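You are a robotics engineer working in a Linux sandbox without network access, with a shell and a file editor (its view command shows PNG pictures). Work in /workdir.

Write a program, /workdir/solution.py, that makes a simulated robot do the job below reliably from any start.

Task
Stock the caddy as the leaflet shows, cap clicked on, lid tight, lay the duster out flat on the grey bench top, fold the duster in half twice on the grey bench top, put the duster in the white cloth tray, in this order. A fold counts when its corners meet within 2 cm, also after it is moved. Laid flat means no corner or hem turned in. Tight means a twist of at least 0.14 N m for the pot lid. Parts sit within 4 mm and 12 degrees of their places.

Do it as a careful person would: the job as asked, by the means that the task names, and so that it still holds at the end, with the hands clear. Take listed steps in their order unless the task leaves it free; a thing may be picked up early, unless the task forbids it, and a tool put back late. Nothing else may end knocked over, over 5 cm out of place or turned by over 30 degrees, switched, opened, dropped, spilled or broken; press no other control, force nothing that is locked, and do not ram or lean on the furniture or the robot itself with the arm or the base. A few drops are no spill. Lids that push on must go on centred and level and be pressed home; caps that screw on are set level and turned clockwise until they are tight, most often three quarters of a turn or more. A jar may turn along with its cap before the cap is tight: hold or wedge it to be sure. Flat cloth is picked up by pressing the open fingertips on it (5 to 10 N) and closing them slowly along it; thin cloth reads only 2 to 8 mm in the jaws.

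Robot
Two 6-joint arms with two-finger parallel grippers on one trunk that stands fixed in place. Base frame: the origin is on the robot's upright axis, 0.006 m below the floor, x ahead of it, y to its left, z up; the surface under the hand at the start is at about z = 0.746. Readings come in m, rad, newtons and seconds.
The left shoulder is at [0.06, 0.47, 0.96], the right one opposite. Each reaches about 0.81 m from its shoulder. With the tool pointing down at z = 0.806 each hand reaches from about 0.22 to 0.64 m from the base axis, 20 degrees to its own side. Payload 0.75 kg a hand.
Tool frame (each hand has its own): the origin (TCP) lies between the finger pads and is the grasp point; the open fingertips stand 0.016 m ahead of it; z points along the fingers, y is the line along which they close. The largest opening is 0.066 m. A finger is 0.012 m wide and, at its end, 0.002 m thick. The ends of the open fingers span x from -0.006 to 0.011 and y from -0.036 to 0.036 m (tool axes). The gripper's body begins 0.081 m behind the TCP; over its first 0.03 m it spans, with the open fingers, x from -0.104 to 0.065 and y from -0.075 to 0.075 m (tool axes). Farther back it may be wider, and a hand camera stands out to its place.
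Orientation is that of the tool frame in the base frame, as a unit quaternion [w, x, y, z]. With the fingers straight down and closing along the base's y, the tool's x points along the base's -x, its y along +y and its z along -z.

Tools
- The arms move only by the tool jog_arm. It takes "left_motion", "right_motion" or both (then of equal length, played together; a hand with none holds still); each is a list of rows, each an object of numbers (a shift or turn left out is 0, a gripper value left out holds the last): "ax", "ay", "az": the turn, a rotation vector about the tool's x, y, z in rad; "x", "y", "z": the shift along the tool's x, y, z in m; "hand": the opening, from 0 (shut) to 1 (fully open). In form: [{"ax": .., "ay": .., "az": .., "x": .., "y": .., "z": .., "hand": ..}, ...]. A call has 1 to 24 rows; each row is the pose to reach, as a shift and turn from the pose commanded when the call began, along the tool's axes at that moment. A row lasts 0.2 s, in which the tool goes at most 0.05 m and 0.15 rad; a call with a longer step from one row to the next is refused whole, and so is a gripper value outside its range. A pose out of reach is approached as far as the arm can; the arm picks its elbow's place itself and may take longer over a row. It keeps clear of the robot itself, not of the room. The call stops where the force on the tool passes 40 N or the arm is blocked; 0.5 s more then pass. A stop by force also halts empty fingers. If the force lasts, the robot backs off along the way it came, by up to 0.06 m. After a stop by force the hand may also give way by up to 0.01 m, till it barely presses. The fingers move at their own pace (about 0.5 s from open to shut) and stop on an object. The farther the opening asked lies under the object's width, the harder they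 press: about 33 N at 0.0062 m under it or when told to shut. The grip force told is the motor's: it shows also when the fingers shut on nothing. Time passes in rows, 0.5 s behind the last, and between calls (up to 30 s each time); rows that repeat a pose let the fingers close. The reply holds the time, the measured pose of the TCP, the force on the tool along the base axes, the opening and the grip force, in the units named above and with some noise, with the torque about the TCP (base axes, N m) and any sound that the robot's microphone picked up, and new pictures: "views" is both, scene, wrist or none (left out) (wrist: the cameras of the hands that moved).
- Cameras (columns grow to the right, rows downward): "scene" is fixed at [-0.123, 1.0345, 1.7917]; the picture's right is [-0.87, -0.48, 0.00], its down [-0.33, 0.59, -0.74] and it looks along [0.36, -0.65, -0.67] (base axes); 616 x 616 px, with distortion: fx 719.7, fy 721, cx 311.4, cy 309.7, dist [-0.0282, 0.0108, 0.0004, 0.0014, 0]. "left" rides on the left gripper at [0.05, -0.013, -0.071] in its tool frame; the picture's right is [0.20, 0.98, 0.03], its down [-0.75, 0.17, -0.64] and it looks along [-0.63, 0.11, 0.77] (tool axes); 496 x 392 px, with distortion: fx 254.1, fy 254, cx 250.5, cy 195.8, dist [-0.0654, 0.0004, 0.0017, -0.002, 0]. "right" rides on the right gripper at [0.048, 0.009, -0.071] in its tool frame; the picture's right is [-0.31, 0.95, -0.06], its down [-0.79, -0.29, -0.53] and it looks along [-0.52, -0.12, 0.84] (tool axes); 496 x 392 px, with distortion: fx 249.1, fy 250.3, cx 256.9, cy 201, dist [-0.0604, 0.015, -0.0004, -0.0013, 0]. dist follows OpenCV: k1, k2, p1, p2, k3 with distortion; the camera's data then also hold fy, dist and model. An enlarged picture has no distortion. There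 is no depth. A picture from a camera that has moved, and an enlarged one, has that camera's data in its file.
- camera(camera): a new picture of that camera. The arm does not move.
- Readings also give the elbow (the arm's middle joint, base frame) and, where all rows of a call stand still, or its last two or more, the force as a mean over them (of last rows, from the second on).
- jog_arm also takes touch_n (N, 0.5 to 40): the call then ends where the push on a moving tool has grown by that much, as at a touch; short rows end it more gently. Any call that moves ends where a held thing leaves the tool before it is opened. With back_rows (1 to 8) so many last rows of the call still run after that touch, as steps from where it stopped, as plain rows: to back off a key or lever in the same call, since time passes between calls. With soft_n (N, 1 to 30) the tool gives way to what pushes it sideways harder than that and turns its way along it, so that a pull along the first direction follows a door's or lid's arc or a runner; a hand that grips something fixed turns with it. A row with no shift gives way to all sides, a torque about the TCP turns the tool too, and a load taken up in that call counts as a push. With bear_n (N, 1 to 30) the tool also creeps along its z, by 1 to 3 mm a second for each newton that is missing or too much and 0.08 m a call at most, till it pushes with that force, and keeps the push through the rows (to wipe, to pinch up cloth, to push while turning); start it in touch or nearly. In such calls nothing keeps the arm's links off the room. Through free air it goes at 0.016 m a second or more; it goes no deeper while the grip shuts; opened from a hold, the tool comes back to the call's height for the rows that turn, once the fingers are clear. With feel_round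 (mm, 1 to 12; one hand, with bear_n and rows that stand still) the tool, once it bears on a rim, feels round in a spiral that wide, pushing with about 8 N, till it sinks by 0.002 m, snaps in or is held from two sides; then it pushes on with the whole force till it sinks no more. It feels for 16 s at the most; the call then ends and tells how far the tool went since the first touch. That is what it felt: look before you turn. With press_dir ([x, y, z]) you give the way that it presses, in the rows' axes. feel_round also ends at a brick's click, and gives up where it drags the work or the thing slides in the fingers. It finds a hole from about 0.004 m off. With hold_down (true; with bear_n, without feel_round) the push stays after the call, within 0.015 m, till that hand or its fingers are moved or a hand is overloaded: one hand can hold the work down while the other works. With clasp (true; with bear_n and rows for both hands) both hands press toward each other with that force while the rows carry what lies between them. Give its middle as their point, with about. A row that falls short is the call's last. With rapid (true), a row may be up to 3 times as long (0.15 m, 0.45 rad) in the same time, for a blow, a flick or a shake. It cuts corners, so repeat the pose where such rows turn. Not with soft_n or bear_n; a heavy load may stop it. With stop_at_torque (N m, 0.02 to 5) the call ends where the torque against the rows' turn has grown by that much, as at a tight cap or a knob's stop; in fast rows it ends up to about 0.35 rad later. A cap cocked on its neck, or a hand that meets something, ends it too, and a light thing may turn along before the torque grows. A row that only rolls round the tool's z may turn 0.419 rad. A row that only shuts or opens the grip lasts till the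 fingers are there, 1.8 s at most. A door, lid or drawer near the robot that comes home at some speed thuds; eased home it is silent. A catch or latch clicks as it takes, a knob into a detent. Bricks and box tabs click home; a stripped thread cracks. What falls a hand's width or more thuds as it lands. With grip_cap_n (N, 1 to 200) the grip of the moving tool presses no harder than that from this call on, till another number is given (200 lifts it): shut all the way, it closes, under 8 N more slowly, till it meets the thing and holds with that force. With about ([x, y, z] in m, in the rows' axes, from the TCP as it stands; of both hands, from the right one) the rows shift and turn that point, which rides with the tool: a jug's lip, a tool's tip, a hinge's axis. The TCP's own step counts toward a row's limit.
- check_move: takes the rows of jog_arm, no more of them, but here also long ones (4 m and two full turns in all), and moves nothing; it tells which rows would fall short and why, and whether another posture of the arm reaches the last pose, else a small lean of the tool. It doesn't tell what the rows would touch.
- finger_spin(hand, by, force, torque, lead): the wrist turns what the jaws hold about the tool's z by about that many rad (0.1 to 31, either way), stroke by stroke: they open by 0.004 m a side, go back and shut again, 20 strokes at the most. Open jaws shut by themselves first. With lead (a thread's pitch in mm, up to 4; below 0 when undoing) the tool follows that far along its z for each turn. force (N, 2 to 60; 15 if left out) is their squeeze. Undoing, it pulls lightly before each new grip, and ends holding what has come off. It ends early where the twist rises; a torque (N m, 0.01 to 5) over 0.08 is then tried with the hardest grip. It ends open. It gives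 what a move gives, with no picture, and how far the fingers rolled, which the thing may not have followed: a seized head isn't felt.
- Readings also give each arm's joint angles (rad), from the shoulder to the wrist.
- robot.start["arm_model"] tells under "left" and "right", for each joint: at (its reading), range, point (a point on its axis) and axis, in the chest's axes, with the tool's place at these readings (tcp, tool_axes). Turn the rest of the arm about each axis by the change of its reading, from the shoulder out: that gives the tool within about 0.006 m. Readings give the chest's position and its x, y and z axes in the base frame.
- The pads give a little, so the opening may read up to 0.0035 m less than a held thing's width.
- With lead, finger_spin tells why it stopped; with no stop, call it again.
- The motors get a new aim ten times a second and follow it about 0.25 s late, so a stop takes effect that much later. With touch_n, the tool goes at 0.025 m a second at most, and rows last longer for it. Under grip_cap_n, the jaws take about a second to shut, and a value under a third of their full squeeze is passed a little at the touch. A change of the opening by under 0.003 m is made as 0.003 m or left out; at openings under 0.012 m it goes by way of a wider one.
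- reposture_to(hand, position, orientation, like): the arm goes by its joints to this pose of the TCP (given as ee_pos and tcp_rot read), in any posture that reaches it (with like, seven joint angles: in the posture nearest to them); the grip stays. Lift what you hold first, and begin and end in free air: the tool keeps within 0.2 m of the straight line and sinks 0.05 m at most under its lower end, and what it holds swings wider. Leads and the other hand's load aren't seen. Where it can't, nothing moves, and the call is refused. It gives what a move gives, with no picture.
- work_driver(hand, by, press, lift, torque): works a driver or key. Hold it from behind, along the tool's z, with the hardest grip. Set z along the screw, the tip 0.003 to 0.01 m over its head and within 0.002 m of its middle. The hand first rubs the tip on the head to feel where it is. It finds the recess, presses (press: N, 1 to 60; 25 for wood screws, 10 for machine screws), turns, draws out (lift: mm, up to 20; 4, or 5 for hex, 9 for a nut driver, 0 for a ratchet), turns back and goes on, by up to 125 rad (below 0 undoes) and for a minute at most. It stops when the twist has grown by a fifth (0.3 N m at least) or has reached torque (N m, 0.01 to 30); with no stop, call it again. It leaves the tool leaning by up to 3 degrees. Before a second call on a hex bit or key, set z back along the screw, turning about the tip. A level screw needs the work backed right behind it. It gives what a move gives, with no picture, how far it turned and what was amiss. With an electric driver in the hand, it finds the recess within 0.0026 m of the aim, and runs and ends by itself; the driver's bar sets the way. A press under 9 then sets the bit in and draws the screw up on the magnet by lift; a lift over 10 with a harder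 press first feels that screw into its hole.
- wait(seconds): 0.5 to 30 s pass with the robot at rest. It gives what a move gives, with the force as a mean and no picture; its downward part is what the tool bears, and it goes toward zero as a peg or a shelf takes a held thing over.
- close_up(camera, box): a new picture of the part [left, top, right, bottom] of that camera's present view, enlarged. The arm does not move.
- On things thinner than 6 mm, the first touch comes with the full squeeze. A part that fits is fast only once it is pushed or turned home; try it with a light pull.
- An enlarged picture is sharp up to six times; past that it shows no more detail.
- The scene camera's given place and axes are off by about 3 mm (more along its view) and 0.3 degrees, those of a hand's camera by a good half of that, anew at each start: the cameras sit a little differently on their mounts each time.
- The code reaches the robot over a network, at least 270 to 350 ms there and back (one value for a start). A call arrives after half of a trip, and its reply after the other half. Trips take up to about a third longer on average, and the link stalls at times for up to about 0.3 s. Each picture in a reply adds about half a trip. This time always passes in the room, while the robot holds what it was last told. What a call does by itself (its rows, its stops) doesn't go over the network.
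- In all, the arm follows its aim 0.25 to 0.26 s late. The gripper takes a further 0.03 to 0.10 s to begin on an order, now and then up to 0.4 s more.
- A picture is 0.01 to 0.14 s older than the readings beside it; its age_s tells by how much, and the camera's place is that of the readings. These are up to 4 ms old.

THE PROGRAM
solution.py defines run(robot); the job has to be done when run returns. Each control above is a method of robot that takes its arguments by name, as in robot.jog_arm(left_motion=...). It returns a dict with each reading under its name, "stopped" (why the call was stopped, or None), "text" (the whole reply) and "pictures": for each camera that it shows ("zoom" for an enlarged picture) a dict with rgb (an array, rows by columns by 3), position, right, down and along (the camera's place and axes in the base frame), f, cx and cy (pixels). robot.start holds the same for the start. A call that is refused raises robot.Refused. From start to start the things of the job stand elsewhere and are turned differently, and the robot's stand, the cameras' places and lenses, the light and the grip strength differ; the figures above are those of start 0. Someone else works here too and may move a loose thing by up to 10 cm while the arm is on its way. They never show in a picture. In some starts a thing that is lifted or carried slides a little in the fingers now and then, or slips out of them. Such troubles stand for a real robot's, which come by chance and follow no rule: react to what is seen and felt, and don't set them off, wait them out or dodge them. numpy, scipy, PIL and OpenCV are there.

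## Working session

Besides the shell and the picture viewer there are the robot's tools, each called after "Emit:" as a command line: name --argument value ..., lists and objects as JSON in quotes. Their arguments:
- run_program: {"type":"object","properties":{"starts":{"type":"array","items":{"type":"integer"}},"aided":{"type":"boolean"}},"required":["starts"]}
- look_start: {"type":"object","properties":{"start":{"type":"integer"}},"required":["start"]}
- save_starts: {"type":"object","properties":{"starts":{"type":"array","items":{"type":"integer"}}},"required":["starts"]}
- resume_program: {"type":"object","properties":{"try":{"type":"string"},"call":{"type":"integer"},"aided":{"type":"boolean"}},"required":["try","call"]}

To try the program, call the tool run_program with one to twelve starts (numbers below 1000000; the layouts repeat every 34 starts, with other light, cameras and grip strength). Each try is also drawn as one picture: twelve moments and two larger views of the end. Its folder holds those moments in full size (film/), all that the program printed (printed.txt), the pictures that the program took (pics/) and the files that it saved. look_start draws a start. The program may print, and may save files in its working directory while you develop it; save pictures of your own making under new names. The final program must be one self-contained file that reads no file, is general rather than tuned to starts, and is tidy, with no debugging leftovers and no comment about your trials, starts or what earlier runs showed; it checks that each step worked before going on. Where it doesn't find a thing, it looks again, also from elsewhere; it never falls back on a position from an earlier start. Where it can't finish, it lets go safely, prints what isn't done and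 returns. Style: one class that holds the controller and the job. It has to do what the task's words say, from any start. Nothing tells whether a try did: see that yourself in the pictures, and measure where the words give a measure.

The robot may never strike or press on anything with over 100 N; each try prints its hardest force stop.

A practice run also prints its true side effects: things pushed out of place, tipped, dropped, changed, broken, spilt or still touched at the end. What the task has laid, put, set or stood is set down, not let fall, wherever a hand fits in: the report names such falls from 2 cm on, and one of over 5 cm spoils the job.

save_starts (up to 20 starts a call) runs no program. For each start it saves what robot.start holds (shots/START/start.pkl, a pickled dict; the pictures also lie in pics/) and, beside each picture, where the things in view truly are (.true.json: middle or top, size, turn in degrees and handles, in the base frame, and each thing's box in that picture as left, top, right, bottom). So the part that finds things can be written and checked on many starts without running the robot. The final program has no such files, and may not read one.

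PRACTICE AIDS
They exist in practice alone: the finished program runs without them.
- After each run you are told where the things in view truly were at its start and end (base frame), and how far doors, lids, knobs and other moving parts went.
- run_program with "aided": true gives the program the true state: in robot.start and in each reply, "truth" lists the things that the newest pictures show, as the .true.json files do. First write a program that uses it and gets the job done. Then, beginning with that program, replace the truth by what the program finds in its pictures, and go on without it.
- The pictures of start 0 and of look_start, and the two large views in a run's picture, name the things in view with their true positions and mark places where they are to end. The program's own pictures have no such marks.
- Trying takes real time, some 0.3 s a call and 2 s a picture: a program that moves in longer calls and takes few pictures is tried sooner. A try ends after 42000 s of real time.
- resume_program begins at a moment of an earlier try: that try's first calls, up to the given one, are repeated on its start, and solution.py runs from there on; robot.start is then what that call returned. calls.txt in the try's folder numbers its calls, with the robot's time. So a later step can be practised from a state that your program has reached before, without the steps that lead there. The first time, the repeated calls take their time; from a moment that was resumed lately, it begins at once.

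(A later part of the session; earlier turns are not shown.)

```bash
cd /workdir && python tmp/show.py 3 520 085_start8:f92,f97,f106; python dev/show.py polish agreement fit_pose outline_of 2>/dev/null | head -200
```

```text
def polish(views, outline, start, spread, pivot):
    """Search at random round a pose for the one that agrees best with some views: (score, pose)."""
    random, to_pivot = np.random.default_rng(0), pose(np.eye(3), pivot)
    middle, shape = np.zeros(6), np.eye(6)
    for gap in (0.003, 0.0025, 0.002, 0.0015, 0.0012, 0.001, 0.0008, 0.0007, 0.0007):
        draws = middle + np.vstack([np.zeros(6), random.normal(size=(200, 6)) @ np.linalg.cholesky(shape).T])
        frames = start @ to_pivot @ np.array([nudge(draw * spread) for draw in draws]) @ inverse(to_pivot)
        scores = np.mean([agreement(view, outline, frames, gap) for view in views], 0)
        order = np.argsort(0.002 * (draws ** 2).sum(1) - scores)
        best = draws[order[:20]]
        middle, shape = best.mean(0), 0.15 * shape + 0.85 * np.cov(best.T)
    return scores[order[0]], frames[order[0]]
def agreement(view, outline, frames, gap):
    """For each of some like poses, how well an outline lies on edges with its colours inside."""
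    eye, scores = carry(inverse(frames[0]), view["eye"]), [np.zeros((len(frames), 1))]
    shown = [np.ones((len(frames), 1))]
    gap = max(gap, 1.2 * length(eye) / view["lens"][0, 0])
    for points, directions, colour in outline(eye):
        across = gap * unit(np.cross(eye - points, directions))
        inner, outer = (project(view, side @ frames[:, :3, :3].transpose(0, 2, 1) + frames[:, None, :3, 3])
                        for side in (points + across, points - across))
        score = contrast(sample(view["image"], inner), sample(view["image"], outer))
        if colour != "any":
            score *= sample(tint(view, colour), inner)
        if colour in HUES:
            score *= 1 - 0.7 * sample(tint(view, colour), outer)
        shown.append(in_picture(view, inner) & in_picture(view, outer))
        scores.append(score * shown[-1])
    return np.hstack(scores).mean(1) / max(np.hstack(shown)[0].mean(), 0.7)
def fit_pose(views, outline, start, spread, reaches, pivot=(0.0, 0.0, 0.0), noise=0.001):
    """Fit a thing's pose to its edges in some views.

    spread tells how far the pose may be from start: three turns about the pivot
    and three shifts, in the thing's own axes.  Gives the pose, for each view the
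    share of the outline that was found, and the information matrix.
    """
    six, spread = np.zeros(6), np.maximum(spread, 1e-6)
    to_pivot = pose(np.eye(3), pivot)
    frame, shares, information = start, [0.0] * len(views), np.eye(6)
    for reach in reaches:
        traces = []
        for index, view in enumerate(views):
            edges = outline(carry(inverse(frame), view["eye"]))
            if edges:
                traces.append((index, view, *trace_edges(view, frame, edges, reach)))
        for _ in range(4):
            information, pull = np.diag(spread ** -2.0), -six / spread ** 2
            for index, view, local, planes, weight in traces:
                error = ((carry(frame, local) - view["eye"]) * planes).sum(1)
                pixel = length(frame[:3, 3] - view["eye"]) / view["lens"][0, 0]
                shares[index] = np.mean((weight > 0.3) & (np.abs(error) < 0.0005 + 0.7 * pixel))
                weight = weight / (1 + (error / (0.3 * reach + 0.3 * pixel)) ** 2) ** 2 / noise ** 2
                normals = planes @ frame[:3, :3]
                rates = np.hstack([np.cross(local - pivot, normals), normals])
                information += rates.T @ (rates * weight[:, None])
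                pull -= rates.T @ (weight * error)
            six = six + np.linalg.solve(information, pull)
            frame = start @ to_pivot @ nudge(six) @ inverse(to_pivot)
    return frame, np.array(shares), information
def outline_of(name, mirroring=False):
    """The function that gives a thing's edges for a place of the eye."""
    if mirroring and name == "rod":
        return lambda eye: [(points, directions, "any") for points, directions, _ in bar_outline(name, eye)]
    if name in BANDS:
        return lambda eye: band_outline(BANDS[name], eye)
    if name in BARS:
        return lambda eye: bar_outline(name, eye)
    if name == "caddy":
        return caddy_outline
    if name == "leaflet":
        board = np.array([EX, unit(LEAFLET_RISE), 0 * UP])
        edges = (frame_outline((box_corners((0.138, 0.069, 0)) + [0.13, 0.0655, 0]) @ board, "blue") * 2
                 + frame_outline(box_corners((LEAFLET_WIDTH, length(LEAFLET_RISE), 0)) @ board
                                 + LEAFLET_RISE / 2, "any"))
    elif name == "tray":
        edges = frame_outline(box_corners(TRAY_SIZE), "light")
    else:
        edges = frame_outline(box_corners(REST_PLATE), "wood") + [
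            edge for side in (-1, 1) for edge in frame_outline(box_corners(REST_RAIL) + side * RAIL_AT * EX, "any")[1::2]]
    return lambda eye: edges
```

View /workdir/tmp/o.png

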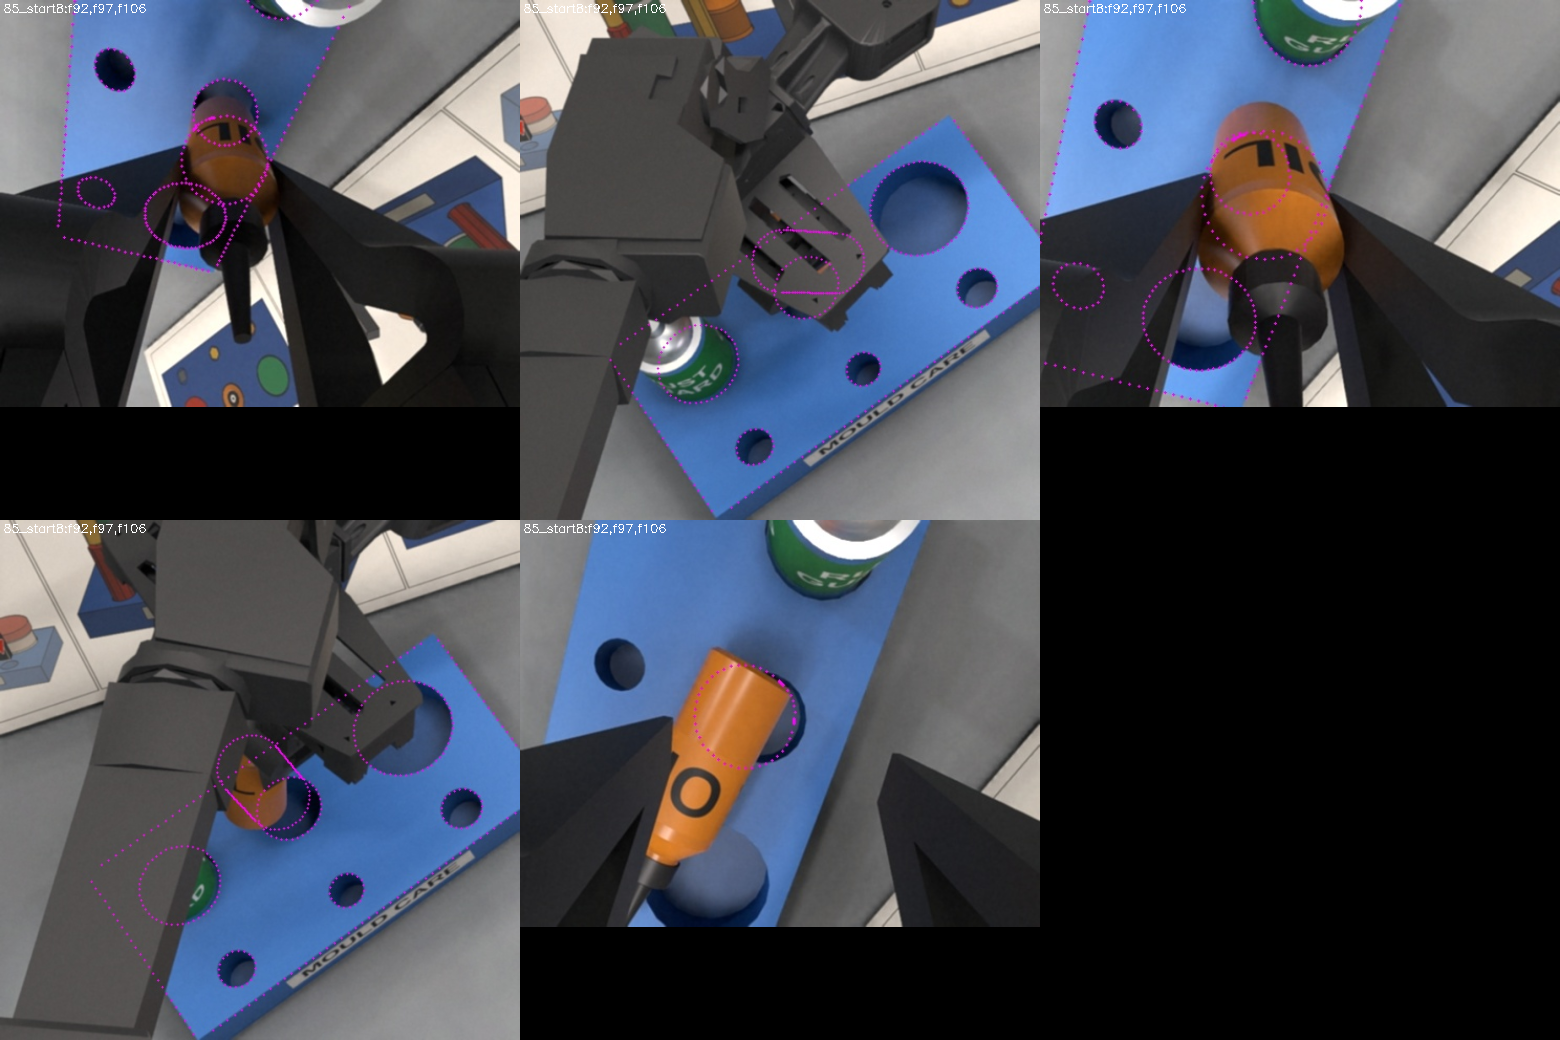

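```bash
cd /workdir && F() { grep -v 'calib\|search_caddy' runs/$1/notes.txt | sed -e "s/('vs truth', /(/" -e 's/  */ /g' | cut -c1-170; }; F 085_start25 | grep -n -A14 'seat oil' | head -30; echo; F 085_start9 | grep -A32 'seat pot' ; echo; F 085_start24 | grep -A62 'seat brush'
```

```text
47:[106 181.4] seat oil 0.0389 [-0.75 0.22 0.77] 1.674 ([-0.2, -0.3, 0.0], -64.0, 0)
48-[106 181.4] FAILED stock ('oil',) the oil didn't stay in its place
49-[117 196.7] confirm oil scene 0.6526 0.596 [552.94 299.91 730.66] -0.0 ([14.4, 42.3, -7.0], -64.0, 0)
50-[117 196.7] first 0.4162
51-[119 201.0] confirm oil left 0.0 0.0 [546.94 297.91 730.66] 0.0 ([8.4, 40.3, -7.0], -64.0, 0)
52-[119 201.0] FAILED stock ('oil',) the oil is not where it was
53-[126 209.2] confirm oil scene 0.6519 0.596 [552.93 299.95 730.66] -0.0 ([14.4, 42.4, -7.0], -64.0, 0)
54-[126 209.2] first 0.4262
55-[128 213.5] FAILED stock ('oil',) the oil is not where it was
56-[135 221.7] confirm oil scene 0.6504 0.6061 [552.88 299.92 730.66] -0.0 ([14.3, 42.3, -7.0], -64.0, 0)
57-[135 221.7] first 0.4297
58-[137 226.0] confirm oil left 0.0 0.0 [546.88 299.92 730.66] 0.0 ([8.3, 42.3, -7.0], -64.0, 0)
59-[137 226.0] FAILED stock ('oil',) the oil is not where it was
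60-[144 234.2] confirm oil scene 0.6518 0.596 [552.88 299.93 730.66] -0.0 ([14.3, 42.4, -7.0], -64.0, 0)
61-[144 234.2] first 0.4284

[144 242.5] seat pot 0.7667 [-0.23 -0.33 -0.69] 1.0227 ([1.2, -1.2, -0.0], -179.0, 0)
[146 247.4] confirm cap right 1.0 1.0 [665.62 -20.4 743.22] -0.0 ([-2.1, -1.2, -0.5], -101.0, 0)
[148 249.4] confirm cap right 1.0 1.0 [665.56 -20.4 743.22] -0.0 ([-2.2, -1.2, -0.5], -101.0, 0)
[150 253.0] pick cap [-2.1 -1.35 -3.48] lean 0.98 play 0.016 room -0.0637
[151 254.8] closed right cap 0.0
[151 254.8] FAILED stock ('cap',) the jaws missed the cap
[159 268.5] confirm cap scene 1.0 0.9875 [690.58 -5.07 743.22] 0.0 ([-2.0, -1.1, -0.5], -169.0, 0)
[159 268.5] first 0.8604
[159 268.5] FAILED stock ('cap',) the cap is out of reach
[164 273.9] confirm cap scene 1.0 0.9625 [690.58 -5.06 743.22] 0.0 ([-2.0, -1.1, -0.5], -169.0, 0)
[164 273.9] first 0.8628
[164 273.9] FAILED stock ('cap',) the cap is out of reach
[169 279.4] confirm cap scene 1.0 0.95 [690.59 -5.06 743.22] 0.0 ([-2.0, -1.1, -0.5], -169.0, 0)
[169 279.4] first 0.8641
[169 279.4] FAILED stock ('cap',) the cap is out of reach
[174 284.9] confirm cap scene 1.0 0.95 [690.58 -5.06 743.22] 0.0 ([-2.0, -1.1, -0.5], -169.0, 0)
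[174 284.9] first 0.8629
[174 284.9] FAILED stock ('cap',) the cap is out of reach
[179 290.3] confirm cap scene 1.0 0.95 [690.59 -5.06 743.22] 0.0 ([-2.0, -1.1, -0.5], -169.0, 0)
[179 290.3] first 0.8626
[179 290.3] FAILED stock ('cap',) the cap is out of reach
[179 290.3] Traceback (most recent call last):
 File "solution.py", line 2675, in run
 try: experiment(job)
 ~~~~~~~~~~^^^^^
 File "solution.py", line 2690, in experiment
 j.achieve(j.stock,n,tries=6)
 ~~~~~~~~~^^^^^^^^^^^^^^^^^^^
 File "solution.py", line 2543, in achieve
 raise RuntimeError(trouble)
RuntimeError: the cap is out of reach


[364 644.8] seat brush 0.3801 [ 1.02 0.85 -1.95] 0.7548 ([-1.0, -1.8, 0.0], -71.0, 1)
[364 644.8] grip rod [-2.44 0. 48.55] [-0.98 0. -0.22]
[365 648.8] RESYNC right [ -8.89 8.14 2.77 8.57 6.27 -25.42]
[366 648.8] rest 0.6309 ([3.9, -2.5, -0.0], -126.0, 0) 54.4067
[366 648.8] sight rod 0.6544 ([5.1, 2.0, -5.4], 53.0, 98)
[368 652.5] RESYNC right [ 2.83 16.81 10.04 -25.71 -9.25 38.34]
[369 653.8] pick rod [0.7 0.28 1.27] lean 0.2313 play 0.016 room 0.0659
[370 655.8] closed right rod 0.0132
[377 675.0] meet 0.663 [17.74 -0.25 -1.53] [ -0.09 -14.9 -1.64] ([4.3, 3.0, -6.5], 61.0, 127)
[380 681.3] RESYNC left [-54.11 10.92 2.63 -2.28 -3.8 17.01]
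[380 681.3] FAILED stock ('rod',) something is in the hand's way
[385 693.7] RESYNC left [ 51.09 3.96 7.64 -3.04 3.56 -14.49]
[389 700.3] meet 0.6604 [12.19 0.38 0.98] [ 0.11 -12.64 0.28] ([3.0, 4.3, -2.3], 61.0, 129)
[392 706.6] RESYNC left [-30.38 17.61 5.67 1.58 -2.29 5.38]
[393 708.4] closed left rod 0.0134
[397 718.9] RESYNC left [34.53 12.96 16.75 2.49 -2.16 -9.23]
[400 720.5] track [0.47] True [-0.63 -0.28 -0. ] ([-0.5, -0.5, -0.0], -71.0, 0)
[400 720.5] load rod polish 0.528 [ 41.58 -20.32 30.36]
[400 720.5] fit [0.77 0.65] [ 41.6 -20.01 30.07] [ 1.39 -35.01 1.65] ([-7.1, 4.0, 29.9], 6.0, 150)
[405 728.5] track [0.26] True [ 0.49 0.49 -0. ] ([-0.0, 0.0, -0.0], -71.0, 0)
[405 728.5] load rod polish 0.6771 [ 3.33 5.9 -23.9 ]
[405 728.5] fit [0.87 0.93] [ 3.37 5.94 -24.87] [ 0.58 0.29 -0.56] ([1.6, -4.6, -0.0], -76.0, 175)
[406 731.2] over [-2.91 -0.87 -0.7 ] [ 0.74 0.84 1.03 -0.55 1.56 -1.04]
[407 732.8] down [ 2.41 2.51 -1.21] [ 4.8 -5. 11.7]
[408 735.8] down [ 0.09 1.61 -2.46] [-3.8 3.2 8.1]
[409 738.8] down [ 1.22 0.49 -3.71] [ 0.8 -1. 4.6]
[410 740.2] sink [ 1.93 -0.23 18.85] [ 4.1 -4.8 12.9]
[412 745.0] sink [ 3.13 0.85 12.12] [ 0.9 -2.7 13.7]
[413 746.8] sink [1.37 2.15 4.59] [-2.4 1.4 13.5]
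[414 748.6] sink [ 3.4 -0.98 2.09] [ 1.2 -2.9 14.3]
[415 750.2] sink [ 2.43 -0.48 0.67] [-0.8 -1.5 12.5]
[416 751.9] >> jog_arm None | heard: thud
[418 753.6] seat rod 0.4649 [-0.42 -0.4 -1.04] 3.4738 ([26.0, 66.6, 56.0], 19.0, 90)
[418 753.6] grip stone [ 2.5 0. 42. ] [ 1. 0. -0.]
[420 758.3] rest 0.0898 ([4.3, -2.8, -0.0], -126.0, 0) 53.2326
[420 758.3] sight stone 0.6916 ([4.1, -2.9, 1.6], -146.0, 90)
[423 763.5] pick stone [-0.79 0.7 0.01] lean 0.1513 play 0.016 room 0.2275
[424 765.6] closed right stone 0.0109
[430 782.3] meet 0.7474 [ 2.3 0.2 -0.4] [ 0.35 -2.95 -0.84] ([1.1, -2.6, -0.5], 91.0, 117)
[434 790.3] closed left stone 0.0111
[441 803.6] track [0.23] True [-0.55 -0.4 -0. ] ([-0.6, -0.4, -0.0], -71.0, 0)
[441 803.6] load stone polish 0.575 [ 1.97 -4.03 -0.6 ]
[441 803.6] fit [0.92 0.75] [ 1.95 -3.54 -0.81] [ 0.48 -2.41 5.18] ([0.9, -2.4, -0.5], 19.0, 179)
[443 807.7] over [ 2.61 -1.13 6.79] [ 0.59 0.84 0.93 -0.06 1.36 -0.65]
[444 809.7] down [ 0.52 -1.04 -1.36] [ 4.5 -2.9 11.2]
[445 812.7] down [-0.28 -1.53 -1.82] [ 5.3 -3.1 11.7]
[446 815.7] down [-0.97 -4.47 -2.53] [ 1. -1.6 7.3]
[447 817.3] sink [-0.24 -4.79 20.43] [ 3.7 -3.1 12.8]
[450 818.9] track [0.19] True [ 0.12 -0.14 -0. ] ([-0.5, -0.5, -0.0], -71.0, 0)
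[450 818.9] load stone polish 0.6714 [-5.31 12.1 2.3 ]
[450 818.9] fit [1. 0.79] [-5.69 12.69 2.71] [-0. 9.42 0.71] ([0.1, -0.6, -0.0], 18.0, 169)
[455 825.1] track [0.23] True [-0.01 0.13 0. ] ([-0.5, -0.4, 0.0], -71.0, 0)
[455 825.1] load stone polish 0.5543 [ 0.88 -2.49 -0.67]
[455 825.1] fit [0.87 0.7 ] [ 0.93 -2.53 -0.5 ] [-0.28 -1.23 3.75] ([1.6, -2.7, -0.3], 13.0, 179)
[457 829.4] over [-0.58 -0.04 2.99] [ 0.56 0.74 1.13 0.03 1.16 -0.8 ]
[458 831.2] down [-0.58 -0.31 -4. ] [-0.1 -0.7 2.1]
[459 832.5] sink [-1.01 -0.05 13.58] [-2.2 0.5 1.8]
[460 834.1] sink [-0.08 0.17 4.88] [-0.4 -0.3 1.2]
[461 835.7] sink [ 0.86 0.79 -0.66] [-0.5 -1.1 6.6]
[464 838.7] seat stone 0.5316 [-0. -2.17 0.52] 3.1414 ([-1.0, -3.3, 0.0], 14.0, 180)
[465 843.2] MARK stocked real 966 cpu 46
[468 845.9] tray 1.1944 ([3.8, 0.8, 0.5], -93.0, 0) 86.8289
[468 845.9] site -4.3781 [-0.02 0.12 -0. ] [ 0.42 -0.02 0.73] -0.1
```

```bash
cd /workdir && python dev/show.py tint contrast band_outline make_view trace_edges; cat dev/util.py; cat src/50_find.py
```

```text
def tint(view, colour):
    """How well each pixel fits a colour, from 0 to 1."""
    if colour not in view:
        hue, saturation, value = cv2.split(view["hsv"])
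        if colour == "black":
            share = ramp(value, 0.48, 0.34) * ramp(saturation * value, 0.14, 0.08)
        elif colour == "light":
            share = 2 * np.clip(value * (1 - saturation) - 0.8, 0, 1)
        elif colour == "grey":
            share = ramp(value, 0.45, 0.62) * ramp(saturation, 0.2, 0.1)
        elif colour == "slate":
            share = ramp(value, 0.08, 0.16) * ramp(value, 1.25, 1.05) * ramp(saturation, 0.3, 0.15)
        else:
            middle, spread, least = HUES[colour]
            saturation = saturation + 0.3 * np.maximum(value - 1.5, 0)
            share = (ramp(np.abs((hue - middle + 180) % 360 - 180), spread + 4, spread - 4)
                     * ramp(saturation, least - 0.07, least + 0.07) * ramp(saturation * value, 0.03, 0.08))
            if colour == "blue":
                share = share * saturation * value
                strong = share[share > 0.15]
                share = np.minimum(share / (np.percentile(strong, 80) if strong.size > 30 else 1.0), 1.2)
        view[colour] = share.astype(np.float32)
    return view[colour]
def contrast(first, second):
    """How plainly two colours differ, from 0 to 1."""
    step = length(first - second) / (0.3 + 0.2 * length(first + second))
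    return step / (step + 0.12)
def band_outline(bands, eye):
    """The borders of coloured bands round the z axis, as they are seen from the eye."""
    edges = []
    for radius, low, high, colour, low_face, high_face in bands:
        front = bearing(eye)
        half = np.arccos(min(1.0, radius / (np.hypot(eye[0], eye[1]) + 1e-9)))
        left, right = front - half, front + half
        wall = half > 0.1 and high > low
        if wall:
            edges.append(line_outline(radius * heading(right) + low * UP, radius * heading(right) + high * UP, colour))
            edges.append(line_outline(radius * heading(left) + high * UP, radius * heading(left) + low * UP, colour))
        if high_face and eye[2] > high:
            edges.append(arc_outline(high * UP, radius, right, (left if wall else right) + 2 * np.pi, colour))
        elif wall:
            edges.append(arc_outline(high * UP, radius, right, left, colour))
        if low_face and eye[2] < low:
            edges.append(arc_outline(low * UP, radius, left, right - 2 * np.pi, colour))
        elif wall:
            edges.append(arc_outline(low * UP, radius, left, right, colour))
    return edges
def make_view(picture, frame, grey):
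    """A picture freed of distortion and scaled so that the bench is about (1, 1, 1)."""
    lens = np.array([[picture["f"], 0, picture["cx"]],
                     [0, picture.get("fy", picture["f"]), picture["cy"]], [0, 0, 1]])
    image = np.ascontiguousarray(picture["rgb"])
    if "dist" in picture:
        image = cv2.undistort(image, lens, np.array(picture["dist"], float))
    image = cv2.GaussianBlur((image / grey).astype(np.float32), (0, 0), 0.8)
    return {"frame": frame, "eye": frame[:3, 3], "lens": lens, "image": image,
            "hsv": cv2.cvtColor(image, cv2.COLOR_RGB2HSV), "size": np.array(image.shape[1::-1])}
def trace_edges(view, frame, edges, reach):
    """Look across each model edge for the true one.

    Gives the model points, the normals of the planes through the eye and the
    edges found, and a weight that is 0 where nothing was found.
    """
    local = np.vstack([edge[0] for edge in edges])
    colours = np.concatenate([[edge[2]] * len(edge[0]) for edge in edges])
    points = carry(frame, local)
    pixels = project(view, points)
    along = unit(project(view, points + 1e-4 * np.vstack([edge[1] for edge in edges]) @ frame[:3, :3].T) - pixels)
    outward = np.stack([-along[:, 1], along[:, 0]], -1)
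    span = max(2.5, reach * view["lens"][0, 0] / np.median(length(points - view["eye"])))
    step = max(0.5, span / 30)
    gap = max(1, round(2.0 / step))
    count = int(span / step)
    offsets = np.arange(-count - gap, count + gap + 1) * step
    across = pixels[:, None] + offsets[:, None] * outward[:, None]
    slope = length(np.gradient(sample(view["image"], across), axis=1))[:, gap:-gap] / min(step, 1.0)
    score = np.sqrt(slope)
    for colour in set(colours) - {"any", "slate"}:
        share = sample(tint(view, colour), across[colours == colour])
        score[colours == colour] *= ramp(share[:, :-2 * gap] - share[:, 2 * gap:], 0.03, 0.5)
    offsets = offsets[gap:-gap]
    best = (score * (1 - 0.4 * (offsets / span) ** 2)).argmax(1)
    rows = np.arange(len(best))
    near = slope * (np.abs(offsets - offsets[best][:, None]) <= max(2.5, step))
    near = np.maximum(near - 0.6 * near.max(1, keepdims=True), 1e-12)
    found = pixels + outward * ((near * offsets).sum(1) / near.sum(1))[:, None]
    weight = ramp(score[rows, best], 0.08, 0.16) * in_picture(view, found, 4)
    planes = unit(np.cross(sight_lines(view, found), sight_lines(view, found + along)))
    return local, planes, weight
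import sys,glob,json,pickle;sys.path[:0]=['/workdir/dev','/workdir/tmp']
from lib import *
from mont import mont
def views(run):
    """call number -> (view loader, log entry)"""
    run=sorted(glob.glob(f'/workdir/runs/{run}*'),key=len)[0];log=pickle.load(open(run+'/log.pkl','rb'))
    fs=sorted(glob.glob(run+'/pics/*.png'),key=lambda f:int(f.split('/')[-1].split('_')[0]));ls=[l for l in log if l['control'] in('camera','close_up')]
    fs=fs[len(fs)-len(ls):]
    return {l['n']:(f,l) for f,l in zip(fs,ls)}
def load(e):
    f,l=e;p=json.load(open(f[:-3]+'json'));p['rgb']=cv2.imread(f)[...,::-1];return make_view(p,l['frame'],l['grey'])
def state(run,name=''):
    run=sorted(glob.glob(f'/workdir/runs/{run}*'),key=len)[0];f=sorted(glob.glob(f'{run}/state_*{name}.pkl'),key=lambda f:int(f.split('state_')[1].split('_')[0]))[-1]
    j=Dev.__new__(Dev);j.__dict__.update(pickle.load(open(f,'rb')));j.note=print;return j
def bgr(im): return (im*150).clip(0,255).astype(np.uint8)[...,::-1].copy()
def topdown(v,c,half=.25,cell=.001): return bgr(sample(v['image'],project(v,level_grid(np.array(c),half,cell)[::-1,::-1].transpose(1,0,2))))

    # ------------------------------------------------------------ finding things

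    def work_area(self, cell):
        spots = level_grid(np.array([0.48, 0.0, self.level]), 0.85, cell).reshape(-1, 3)
        reach = np.min([length(flat(spots - SHOULDER[hand])) for hand in HANDS], 0)
        return spots[(reach < 0.86) & (spots[:, 0] > 0.1)]

    def extent(self, name, frame=None, margin=0.0):
        """The corners of a box round a thing."""
        frame = self.place[name] if frame is None else frame
        if name == "leaflet":
            return carry(frame, box_corners((LEAFLET_WIDTH + 2 * margin, 0.146 + 2 * margin, 0.27)) + [0, 0.073, 0])
        size = BOXES[name] if name in BOXES else (2 * RADIUS[name], 2 * RADIUS[name], HEIGHT[name])
        return carry(frame, box_corners(np.array(size) + [2 * margin, 2 * margin, 0]))

    def on_leaflet(self, view, points):
        """Whether points show against the leaflet, whose prints look like the things."""
        if "leaflet" not in self.place:
            return np.zeros(len(points), bool)
        local = inverse(self.place["leaflet"])
        eye, points = carry(local, view["eye"]), carry(local, points)
        normal = np.cross(EX, unit(LEAFLET_RISE))
        hits = eye + (points - eye) * (eye @ normal / np.maximum((eye - points) @ normal, 1e-6))[:, None]
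        return (np.abs(hits[:, 0]) < LEAFLET_WIDTH / 2) & (hits[:, 2] > 0) & (points @ normal < 0.01)

    def guesses(self, name, view, centres):
        """Likely poses of a thing that stands on the bench."""
        outline = outline_of(name)
        if name == "leaflet":
            probe = np.array([0.03, -0.13, 0.06])
        else:
            probe = self.extent(name, np.eye(4))[0, 2] * (0.32 if name in ("can", "oil") else 1.0) * UP
            centres = centres[~self.on_leaflet(view, centres + probe) & (self.bench_margin(centres) > 0)]
            if name in BOXES and "duster" in self.place:
                centres = centres[length(centres - self.place["duster"][:3, 3]) > 0.13]
        colour = cv2.dilate(tint(view, outline(EX + UP)[0][2]), np.ones((3, 3) if name in BANDS else (25, 25)))
        front = RADIUS[name] * unit(flat(view["eye"] - centres)) if name in ("can", "oil") else 0.0
        centres = centres[sample(colour, project(view, centres + probe + front)) > 0.15]
        if name == "oil":
            unlike_cap = cv2.erode(np.maximum(view["hsv"][..., 2] - 0.3, 2 * view["hsv"][..., 1:].prod(-1)), np.ones((3, 3)))
            centres = centres[sample(unlike_cap, project(view, centres + 0.078 * UP)) < 0.3]
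        if not len(centres):
            return []
        if name in BANDS:
            return likely_poses(view, outline, centres, [0.0], 0.003)
        if name == "leaflet":
            return likely_poses(view, outline, centres, np.arange(-2.5, -0.6, 0.1), 0.008)
        size = BOXES[name]
        grid = level_grid(centres.mean(0) + 0.8 * probe, np.abs(centres - centres.mean(0)).max() + size[0], 0.005)
        chart = sample(np.minimum(tint(view, outline(UP)[0][2]), 1), project(view, grid))
        chart *= ~self.on_leaflet(view, grid.reshape(-1, 3)).reshape(chart.shape)
        allowed, found = np.zeros(chart.shape, bool), []
        allowed[tuple(np.round((centres - grid[0, 0])[:, 1::-1] / 0.005).astype(int).T)] = True
        for _ in range(3):
            score, top = match_pattern(chart, grid, lambda x, y: slab_pattern(x, y, size), 0.7 * max(size) + 0.02,
                                       np.arange(0, np.pi, 0.1), allowed)[0]
            found.append((score, shifted(top, -0.8 * probe)))
            chart *= length(grid - top[:3, 3]) > 0.7 * max(size)
        return found

    def confirm(self, name, camera, guess, doubt=0.02):
        """Look closely where a thing is thought to stand; gives how well it fits, and its pose."""
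        view = self.look(camera, self.extent(name, guess, doubt))
        found = self.guesses(name, view, level_grid(guess[:3, 3], doubt, 0.002 if name in BANDS else 0.005).reshape(-1, 3))
        if not found:
            return 0.0, guess
        small = name in BANDS
        frame, shares, _ = fit_pose([view], outline_of(name), found[0][1], [0, 0, 0.1 * (not small), 0.01, 0.01, 0],
                                    (0.004, 0.002, 0.001) if small else (0.012, 0.007, 0.004))
        self.note('confirm', name, camera, found[0][0], shares[0], frame[:3, 3] * 1000, np.degrees(bearing(frame[:, 0])), self.miss(name, frame))  #D
        self.draw(view, outline_of(name), frame, name)  #D
        return (shares[0] if small else found[0][0]), frame

    def search_duster(self, view):
        grid = level_grid(np.array([0.48, 0.0, self.level + 0.015]), 0.85, 0.005)
        chart = sample(tint(view, "cloth"), project(view, grid)) * (self.bench_margin(grid) > -0.02)
        chart = cv2.GaussianBlur(chart * ~self.on_leaflet(view, grid.reshape(-1, 3)).reshape(chart.shape), (0, 0), 11)
        self.note('duster', chart.max(), self.miss('duster', pose(np.eye(3), grid.reshape(-1, 3)[chart.argmax()])))  #D
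        if chart.max() > 0.55:
            self.place["duster"] = pose(self.bench[:3, :3], grid.reshape(-1, 3)[chart.argmax()] - 0.015 * UP)

    def shows_other(self, name, view, frame):
        """Whether a thing at this pose would show where another of a like colour is known to be."""
        line = self.extent(name, frame).mean(0) - view["eye"]
        points = view["eye"] + np.outer((self.level + np.linspace(0, 0.08, 17) - view["eye"][2]) / line[2], line)
        return any(distance_to(other, self.place[other], points).min() < 0.003
                   for group in LOOK_ALIKES if name in group for other in group if other != name and other in self.place)

    def search(self, name, camera, view):
        """Look for a thing all over a view, and note its place if it is there."""
        if name == "duster":
            return self.search_duster(view)
        guesses = [(score * (0.55 if self.shows_other(name, view, guess) else 1.0), guess)
                   for score, guess in self.guesses(name, view, self.work_area(0.004 if name in BANDS else 0.008))]
        best = (0.0, None)
        for score, guess in sorted(guesses, key=lambda entry: -entry[0])[:3]:
            if score > {"oil": 0.3}.get(name, 0.4 if name in BANDS else 0.25) and best[0] < 0.72:
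                best = max(best, self.confirm(name, camera, guess), key=lambda entry: entry[0])
                self.note('   first', score)  #D
        least = {"pot": 0.7, "can": 0.55, "oil": 0.55}.get(name, 0.6 if name in BANDS else 0.3)
        if best[0] > least - 0.04 * min(self.mishaps, 4):
            self.place[name] = best[1]

    def outlook(self, hand, target, distance, yaw=0.0):
        """A posture from which a hand's camera sees a place as nearly from above as the arm allows, or None."""
        way = bearing(target - SHOULDER[hand])
        for lean in np.arange(0, 1.3, 0.1):
            q = self.posture(hand, self.viewing_pose(hand, target, pointing_down(way + yaw, lean, way),
                                                     distance * (1 + 0.4 * lean)))
            if joint_room(q) > 0.05 and self.clearance(hand, q) > 0.03:
                return q
        return None

    def hover(self, hand, target, distance, yaw=0.0):
        q = self.outlook(hand, target, distance, yaw)
        if q is not None:
            self.travel(hand, q, OPENING)
        return q is not None

    def nearer_hand(self, place):
        return min(HANDS, key=lambda hand: length(place - SHOULDER[hand]))

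    def outlooks(self, near):
        """Ever new views of the bench, as (camera, view), beginning near a place."""
        area = self.work_area(0.05)
        area = area[(self.bench_margin(area) > 0) & (area[:, 0] < 0.72)]
        nearness = 0.12 + np.exp(-(length(area - near) / 0.25) ** 2)
        self.park(np.repeat(area, np.round(8 * nearness).astype(int), 0))
        yield "scene", self.look("scene")
        spot = near
        for count in itertools.count():
            hand = self.nearer_hand(spot)
            if not self.held[hand] and self.hover(hand, spot, 0.34, 0.6 * (count % 3 - 1)):
                yield hand, self.look(hand)
            nearness *= 1 - 0.9 * np.exp(-(length(area - spot) / 0.17) ** 2)
            spot = area[(np.exp(-(length(area[:, None] - area) / 0.12) ** 2) @ nearness).argmax()]
            if count > 30:
                return

    def survey(self, names, near, limit=9):
        """Look for things that stand on the bench until all are found."""
        for name in names:
            self.place.pop(name, None)
        for camera, view in itertools.islice(self.outlooks(near), limit):
            for name in names:
                if name not in self.place:
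                    self.search(name, camera, view)
            if all(name in self.place for name in names):
                break

    def track_rest(self, views, anew=False):
        """Correct the tool rest's place if it shows in some close views."""
        if "rest" not in self.place:
            return
        guesses, outline = [self.place["rest"]], outline_of("rest")
        centres = level_grid(guesses[0][:3, 3], 0.055, 0.005).reshape(-1, 3)
        guesses += [likely_poses(view, outline, centres, np.arange(0, np.pi, 0.07), 0.003)[0][1] for view in views if anew]
        score, frame = max((polish(views, outline, guess, [0, 0, 0.08, 0.005, 0.007, 0], 0 * UP) for guess in guesses),
                           key=lambda entry: entry[0])
        self.note('rest', score, self.miss('rest', frame), np.degrees(bearing(frame[:, 0])))  #D
        if score > 0.3:
            self.place["rest"] = frame

    def lines_tray(self, name, frame):
        """Whether a stone at this pose would only be the shadow along the tray."""
        return name == "stone" and "tray" in self.place and np.abs(
            distance_to("tray", self.place["tray"], carry(frame, [0.02 * UP, 0.08 * UP]))).max() < 0.018

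    def find_bars(self, names, near):
        """Look from two sides for bars that lie near a place."""
        hand, views = self.nearer_hand(near), []
        centre = flat(near) + (self.level + 0.014) * UP
        for yaw in (-0.7, 0.7):
            if self.hover(hand, centre, 0.32 + 0.02 * (self.mishaps % 3), yaw + 0.3 * np.sin(2 * self.mishaps)):
                views.append(self.look(hand, centre + 0.17 * heading(np.arange(8) * np.pi / 4)))
        for name in names if views else ():
            guesses = [frame for view in views for score, frame in lying_poses(view, name, centre, 0.14)
                       if score > 0.2 and not self.lines_tray(name, frame)]
            score, frame = max((polish(views, outline_of(name), guess, [0.06, 0.06, 0.1, 0.003, 0.006, 0.003],
                                       0.05 * UP) for guess in guesses), key=lambda entry: entry[0], default=(0, None))
            self.note('bar', name, score, frame is not None and self.miss(name, frame))  #D
            if score > {"brush": 0.28, "rod": 0.33, "stone": 0.46}[name]:
                lowest = carry(frame, [0.02 * UP, 0.08 * UP])[:, 2].min() - RADIUS[name]
                self.place[name] = shifted(frame, max(0.0, self.level - lowest) * UP)
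        if views:
            self.track_rest(views, anew=True)
```

```bash
cd /workdir && python tmp/show.py 4 400 085_start25:f106 085_start24:f377,f400,f405,f418 085_start9:f146,f148; cat runs/085_start24/printed.txt | tail -5
```

```text
    ~~~~~~~~~^^^^^^^^^^^^^^^^^^^^^^^
  File "solution.py", line 2543, in achieve
    raise RuntimeError(trouble)
RuntimeError: the duster is not folded
```

View /workdir/tmp/o.png

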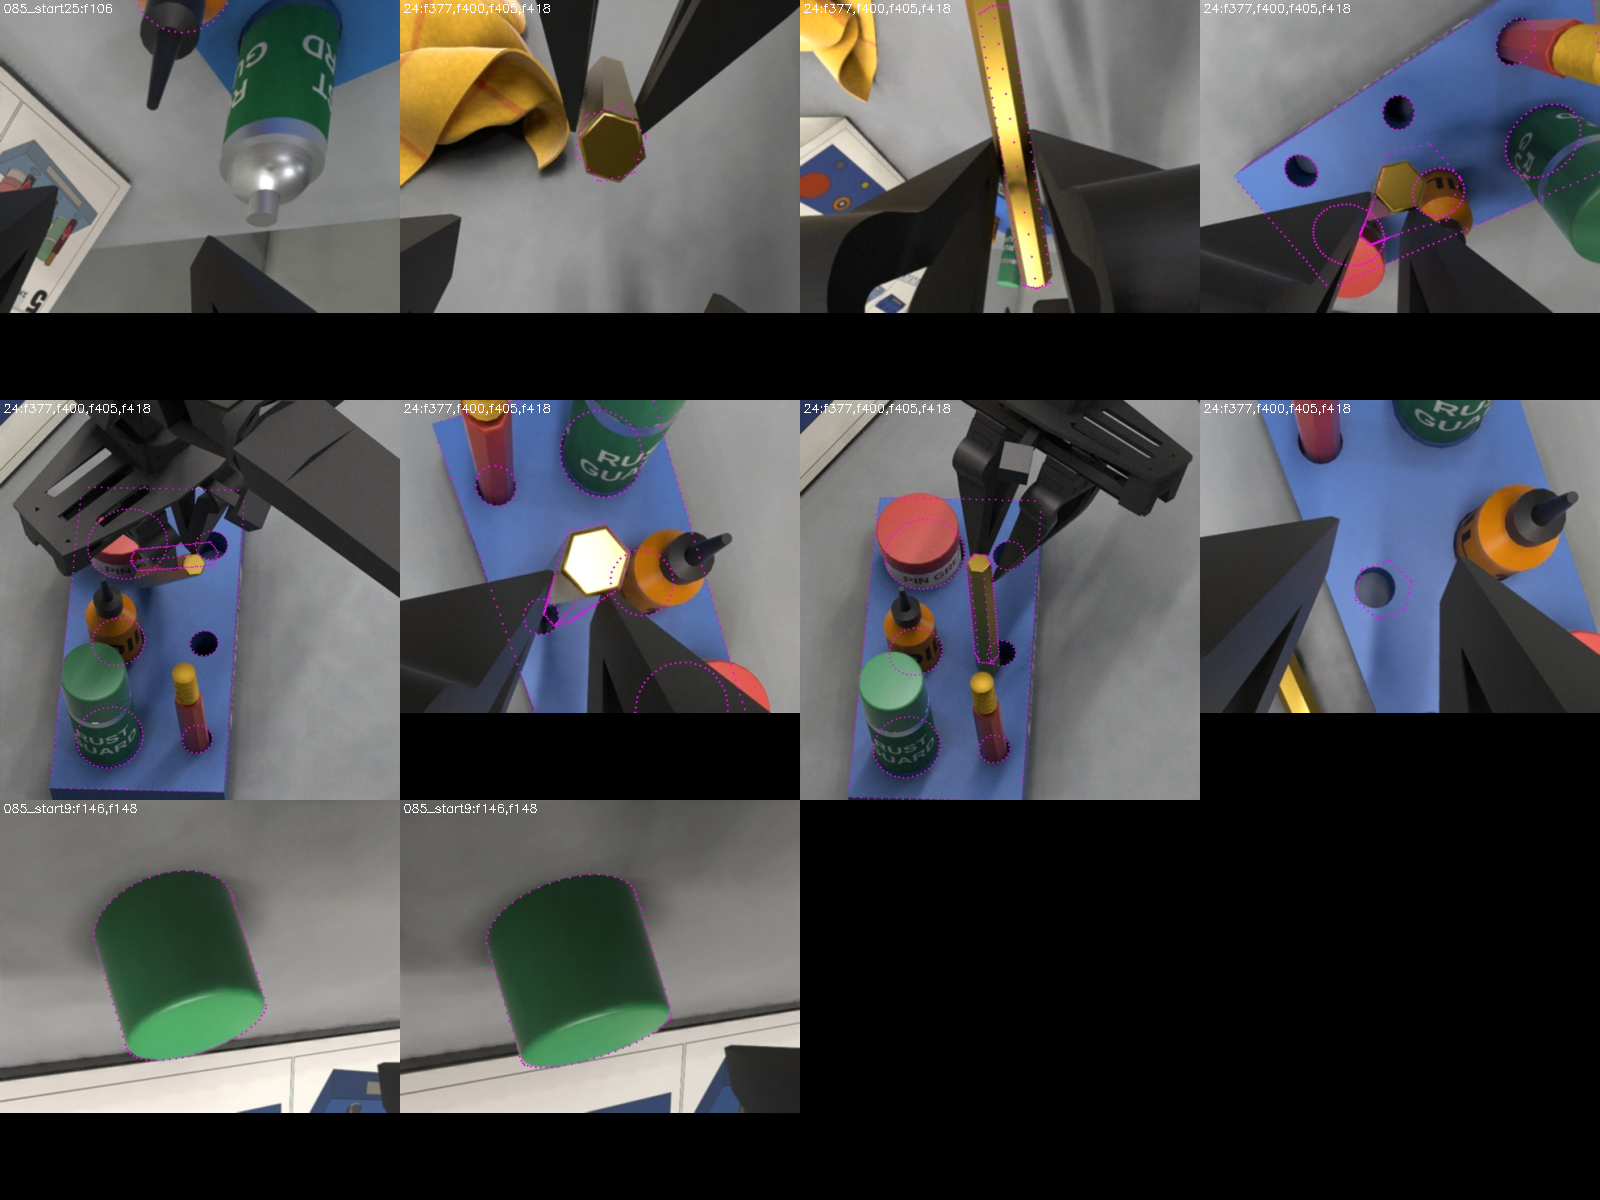

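```bash
cd /workdir && cat tmp/lay.py | head -30; grep -h 'confirm cap scene' runs/*_start9/notes.txt | cut -c1-120 | head -8; grep 'pick cap\|closed right cap' runs/*_start9/notes.txt | cut -c1-200; python - <<'E'
import json,glob,numpy as np,pickle
S=[np.array([.06,.47]),np.array([.06,-.47])]
for s in range(34):
    f=glob.glob(f'shots/{s}/pics/*scene.true.json') or glob.glob(f'shots/{s}/*scene*.true.json')
    if not f: print(s,'none');continue
    T=json.load(open(f[0]));T=T if isinstance(T,list) else T.get('things')
    print(s,[(t['name'],[round(np.linalg.norm(np.array(t['centre'][:2])-p),3) for p in S]) for t in T if t['name'] in('spray can','grease pot','oil bottle','can cap','pot lid','wire brush','brass rod','polishing stone') and min(np.linalg.norm(np.array(t['centre'][:2])-p) for p in S)>.68])
d=pickle.load(open('shots/9/start.pkl','rb'));print([j['range'] for j in d['arm_model']['right']['joints']] if 'joints' in d['arm_model']['right'] else d['arm_model']['right'])
E
```

```text
from dev.util import *
def layout(s):
    D={}
    for g in glob.glob(f'/workdir/shots/{s}/pics/*.true.json'):
        U=json.load(open(g));U=U if isinstance(U,list) else U.get('things');D.update({t['name']:t for t in U})
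    class R: start=pickle.load(open(f'/workdir/shots/{s}/start.pkl','rb'))
    j=Dev(R);j.note=lambda *a:0;j.D=D;j.level=D['care caddy']['centre'][2]-.015 if 'care caddy' in D else .74
    for n,t in (('caddy','care caddy'),('tray','cloth tray'),('tray','white cloth tray'),('rest','tool rest'),('leaflet','leaflet'),('duster','duster'),('bench','grey bench top')):
        if t in D and n not in j.place:
            p=np.array(D[t]['centre'] if 'centre' in D[t] else D[t]['top'],float);p[2]=j.level;Q=about_z(np.radians(D[t].get('yaw',0)))
            if n=='leaflet':p=p-Q@[0,.085,0]
            j.place[n]=pose(Q,p)
    if 'rest' not in j.place: j.place['rest']=pose(np.eye(3),flat(D['brass rod']['centre'])+j.level*UP)
    j.bench=j.place.pop('bench',None);j.seated=list(SEATS)
    if 'caddy' in j.place: j.move_caddy(j.place['caddy'])
    return j
def plot(j,extra=(),S=300):
    im=np.full((int(.85*S),int(1.3*S),3),60,np.uint8);P=lambda p:np.round(np.c_[(.65-p[:,1])*S,(.9-p[:,0])*S]).astype(np.int32)
    if j.bench is not None: cv2.fillPoly(im,[P(carry(j.bench,box_corners((*BENCH_SIZE,0)))[:4])],(150,150,150))
    for n,c in (('caddy',(200,80,0)),('tray',(255,255,255)),('rest',(80,130,190)),('leaflet',(200,220,220))):
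        if n in j.place: cv2.fillPoly(im,[P(j.extent(n)[:4])],c)
    if 'duster' in j.place: cv2.circle(im,tuple(P(j.place['duster'][None,:3,3])[0].tolist()),int(.1*S),(0,200,230),1)
    for h in HANDS: cv2.circle(im,tuple(P(SHOULDER[h][None])[0].tolist()),int(.7*S),(0,0,0),1)
    for e in extra: cv2.polylines(im,[P(np.array(e))],True,(0,0,255),1)
    return im
if __name__=='__main__':
    ims=[]
    for s in range(34):
        j=layout(s)
        if s==0:print(list(j.D),j.D.get('grey bench top'))
[18 11.1] confirm cap scene 1.0 0.9125 [665.91 -20.21 743.29] 0.0 ('vs truth', [-2.0, -1.1, -0.5], -101.0, 0)
[12 10.7] confirm cap scene 1.0 0.9 [665.92 -20.26 743.31] 0.0 ('vs truth', [-2.0, -1.1, -0.5], -101.0, 0)
[152 257.5] confirm cap scene 1.0 0.9875 [701.51   7.33 743.31] 0.0 ('vs truth', [-2.1, -0.9, -0.5], 148.0, 0)
[14 11.2] confirm cap scene 1.0 0.9 [665.73 -20.38 743.22] 0.0 ('vs truth', [-2.0, -1.2, -0.5], -101.0, 0)
[14 11.5] confirm cap scene 1.0 0.9 [665.73 -20.39 743.22] 0.0 ('vs truth', [-2.0, -1.2, -0.5], -101.0, 0)
[159 268.5] confirm cap scene 1.0 0.9875 [690.58  -5.07 743.22] 0.0 ('vs truth', [-2.0, -1.1, -0.5], -169.0, 0)
[164 273.9] confirm cap scene 1.0 0.9625 [690.58  -5.06 743.22] 0.0 ('vs truth', [-2.0, -1.1, -0.5], -169.0, 0)
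[169 279.4] confirm cap scene 1.0 0.95 [690.59  -5.06 743.22] 0.0 ('vs truth', [-2.0, -1.1, -0.5], -169.0, 0)
runs/024_start9/notes.txt:[143 242.6] pick cap [ 2.45 -0.15  4.34] lean 1.0 play 0.016 room -0.0659
runs/024_start9/notes.txt:[144 243.9] closed right cap 0.0
runs/085_start9/notes.txt:[150 253.0] pick cap [-2.1  -1.35 -3.48] lean 0.98 play 0.016 room -0.0637
runs/085_start9/notes.txt:[151 254.8] closed right cap 0.0
0 []
1 []
2 []
3 []
4 []
5 []
6 [('oil bottle', [np.float64(0.77), np.float64(0.74)])]
7 []
8 []
9 [('can cap', [np.float64(0.785), np.float64(0.754)])]
10 []
11 []
12 []
13 []
14 []
15 []
16 [('oil bottle', [np.float64(0.743), np.float64(0.762)])]
17 []
18 []
19 []
20 [('spray can', [np.float64(0.682), np.float64(0.893)])]
21 []
22 []
23 []
24 []
25 []
26 []
27 []
28 []
29 []
30 []
31 []
32 []
33 []
{'at': [0.39619, -0.0192, 0.0, 1.57132, -0.00087, 1.605, 0.39549], 'range': [[-3.05433, 3.05433], [-1.81514, 1.22173], [0.0, 0.0], [0.03491, 3.10669], [-3.05433, 3.05433], [-1.8326, 2.19911], [-3.05433, 3.05433]], 'point': [[0.06, -0.47, -0.048], [0.06, -0.47, 0.0], [0.06, -0.47, 0.0], [0.1096, -0.4493, 0.3011], [0.2941, -0.3721, 0.3048], [0.3863, -0.3335, 0.3067], [0.3849, -0.3342, 0.202]], 'axis': [[0.0, 0.0, 1.0], [-0.3859, 0.9225, 0.0], [0.0, 0.0, 0.0], [-0.3859, 0.9225, 0.0], [0.9224, 0.3858, 0.0188], [-0.3859, 0.9225, -0.001], [-0.0139, -0.0069, -0.9999]], 'slides': [False, False, False, False, False, False, False], 'tcp': [0.3836, -0.3349, 0.107], 'tool_axes': [[-0.9999, 0.0002, 0.0131], [0.0001, 1.0, -0.0069], [-0.0131, -0.0069, -0.9999]]}
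```

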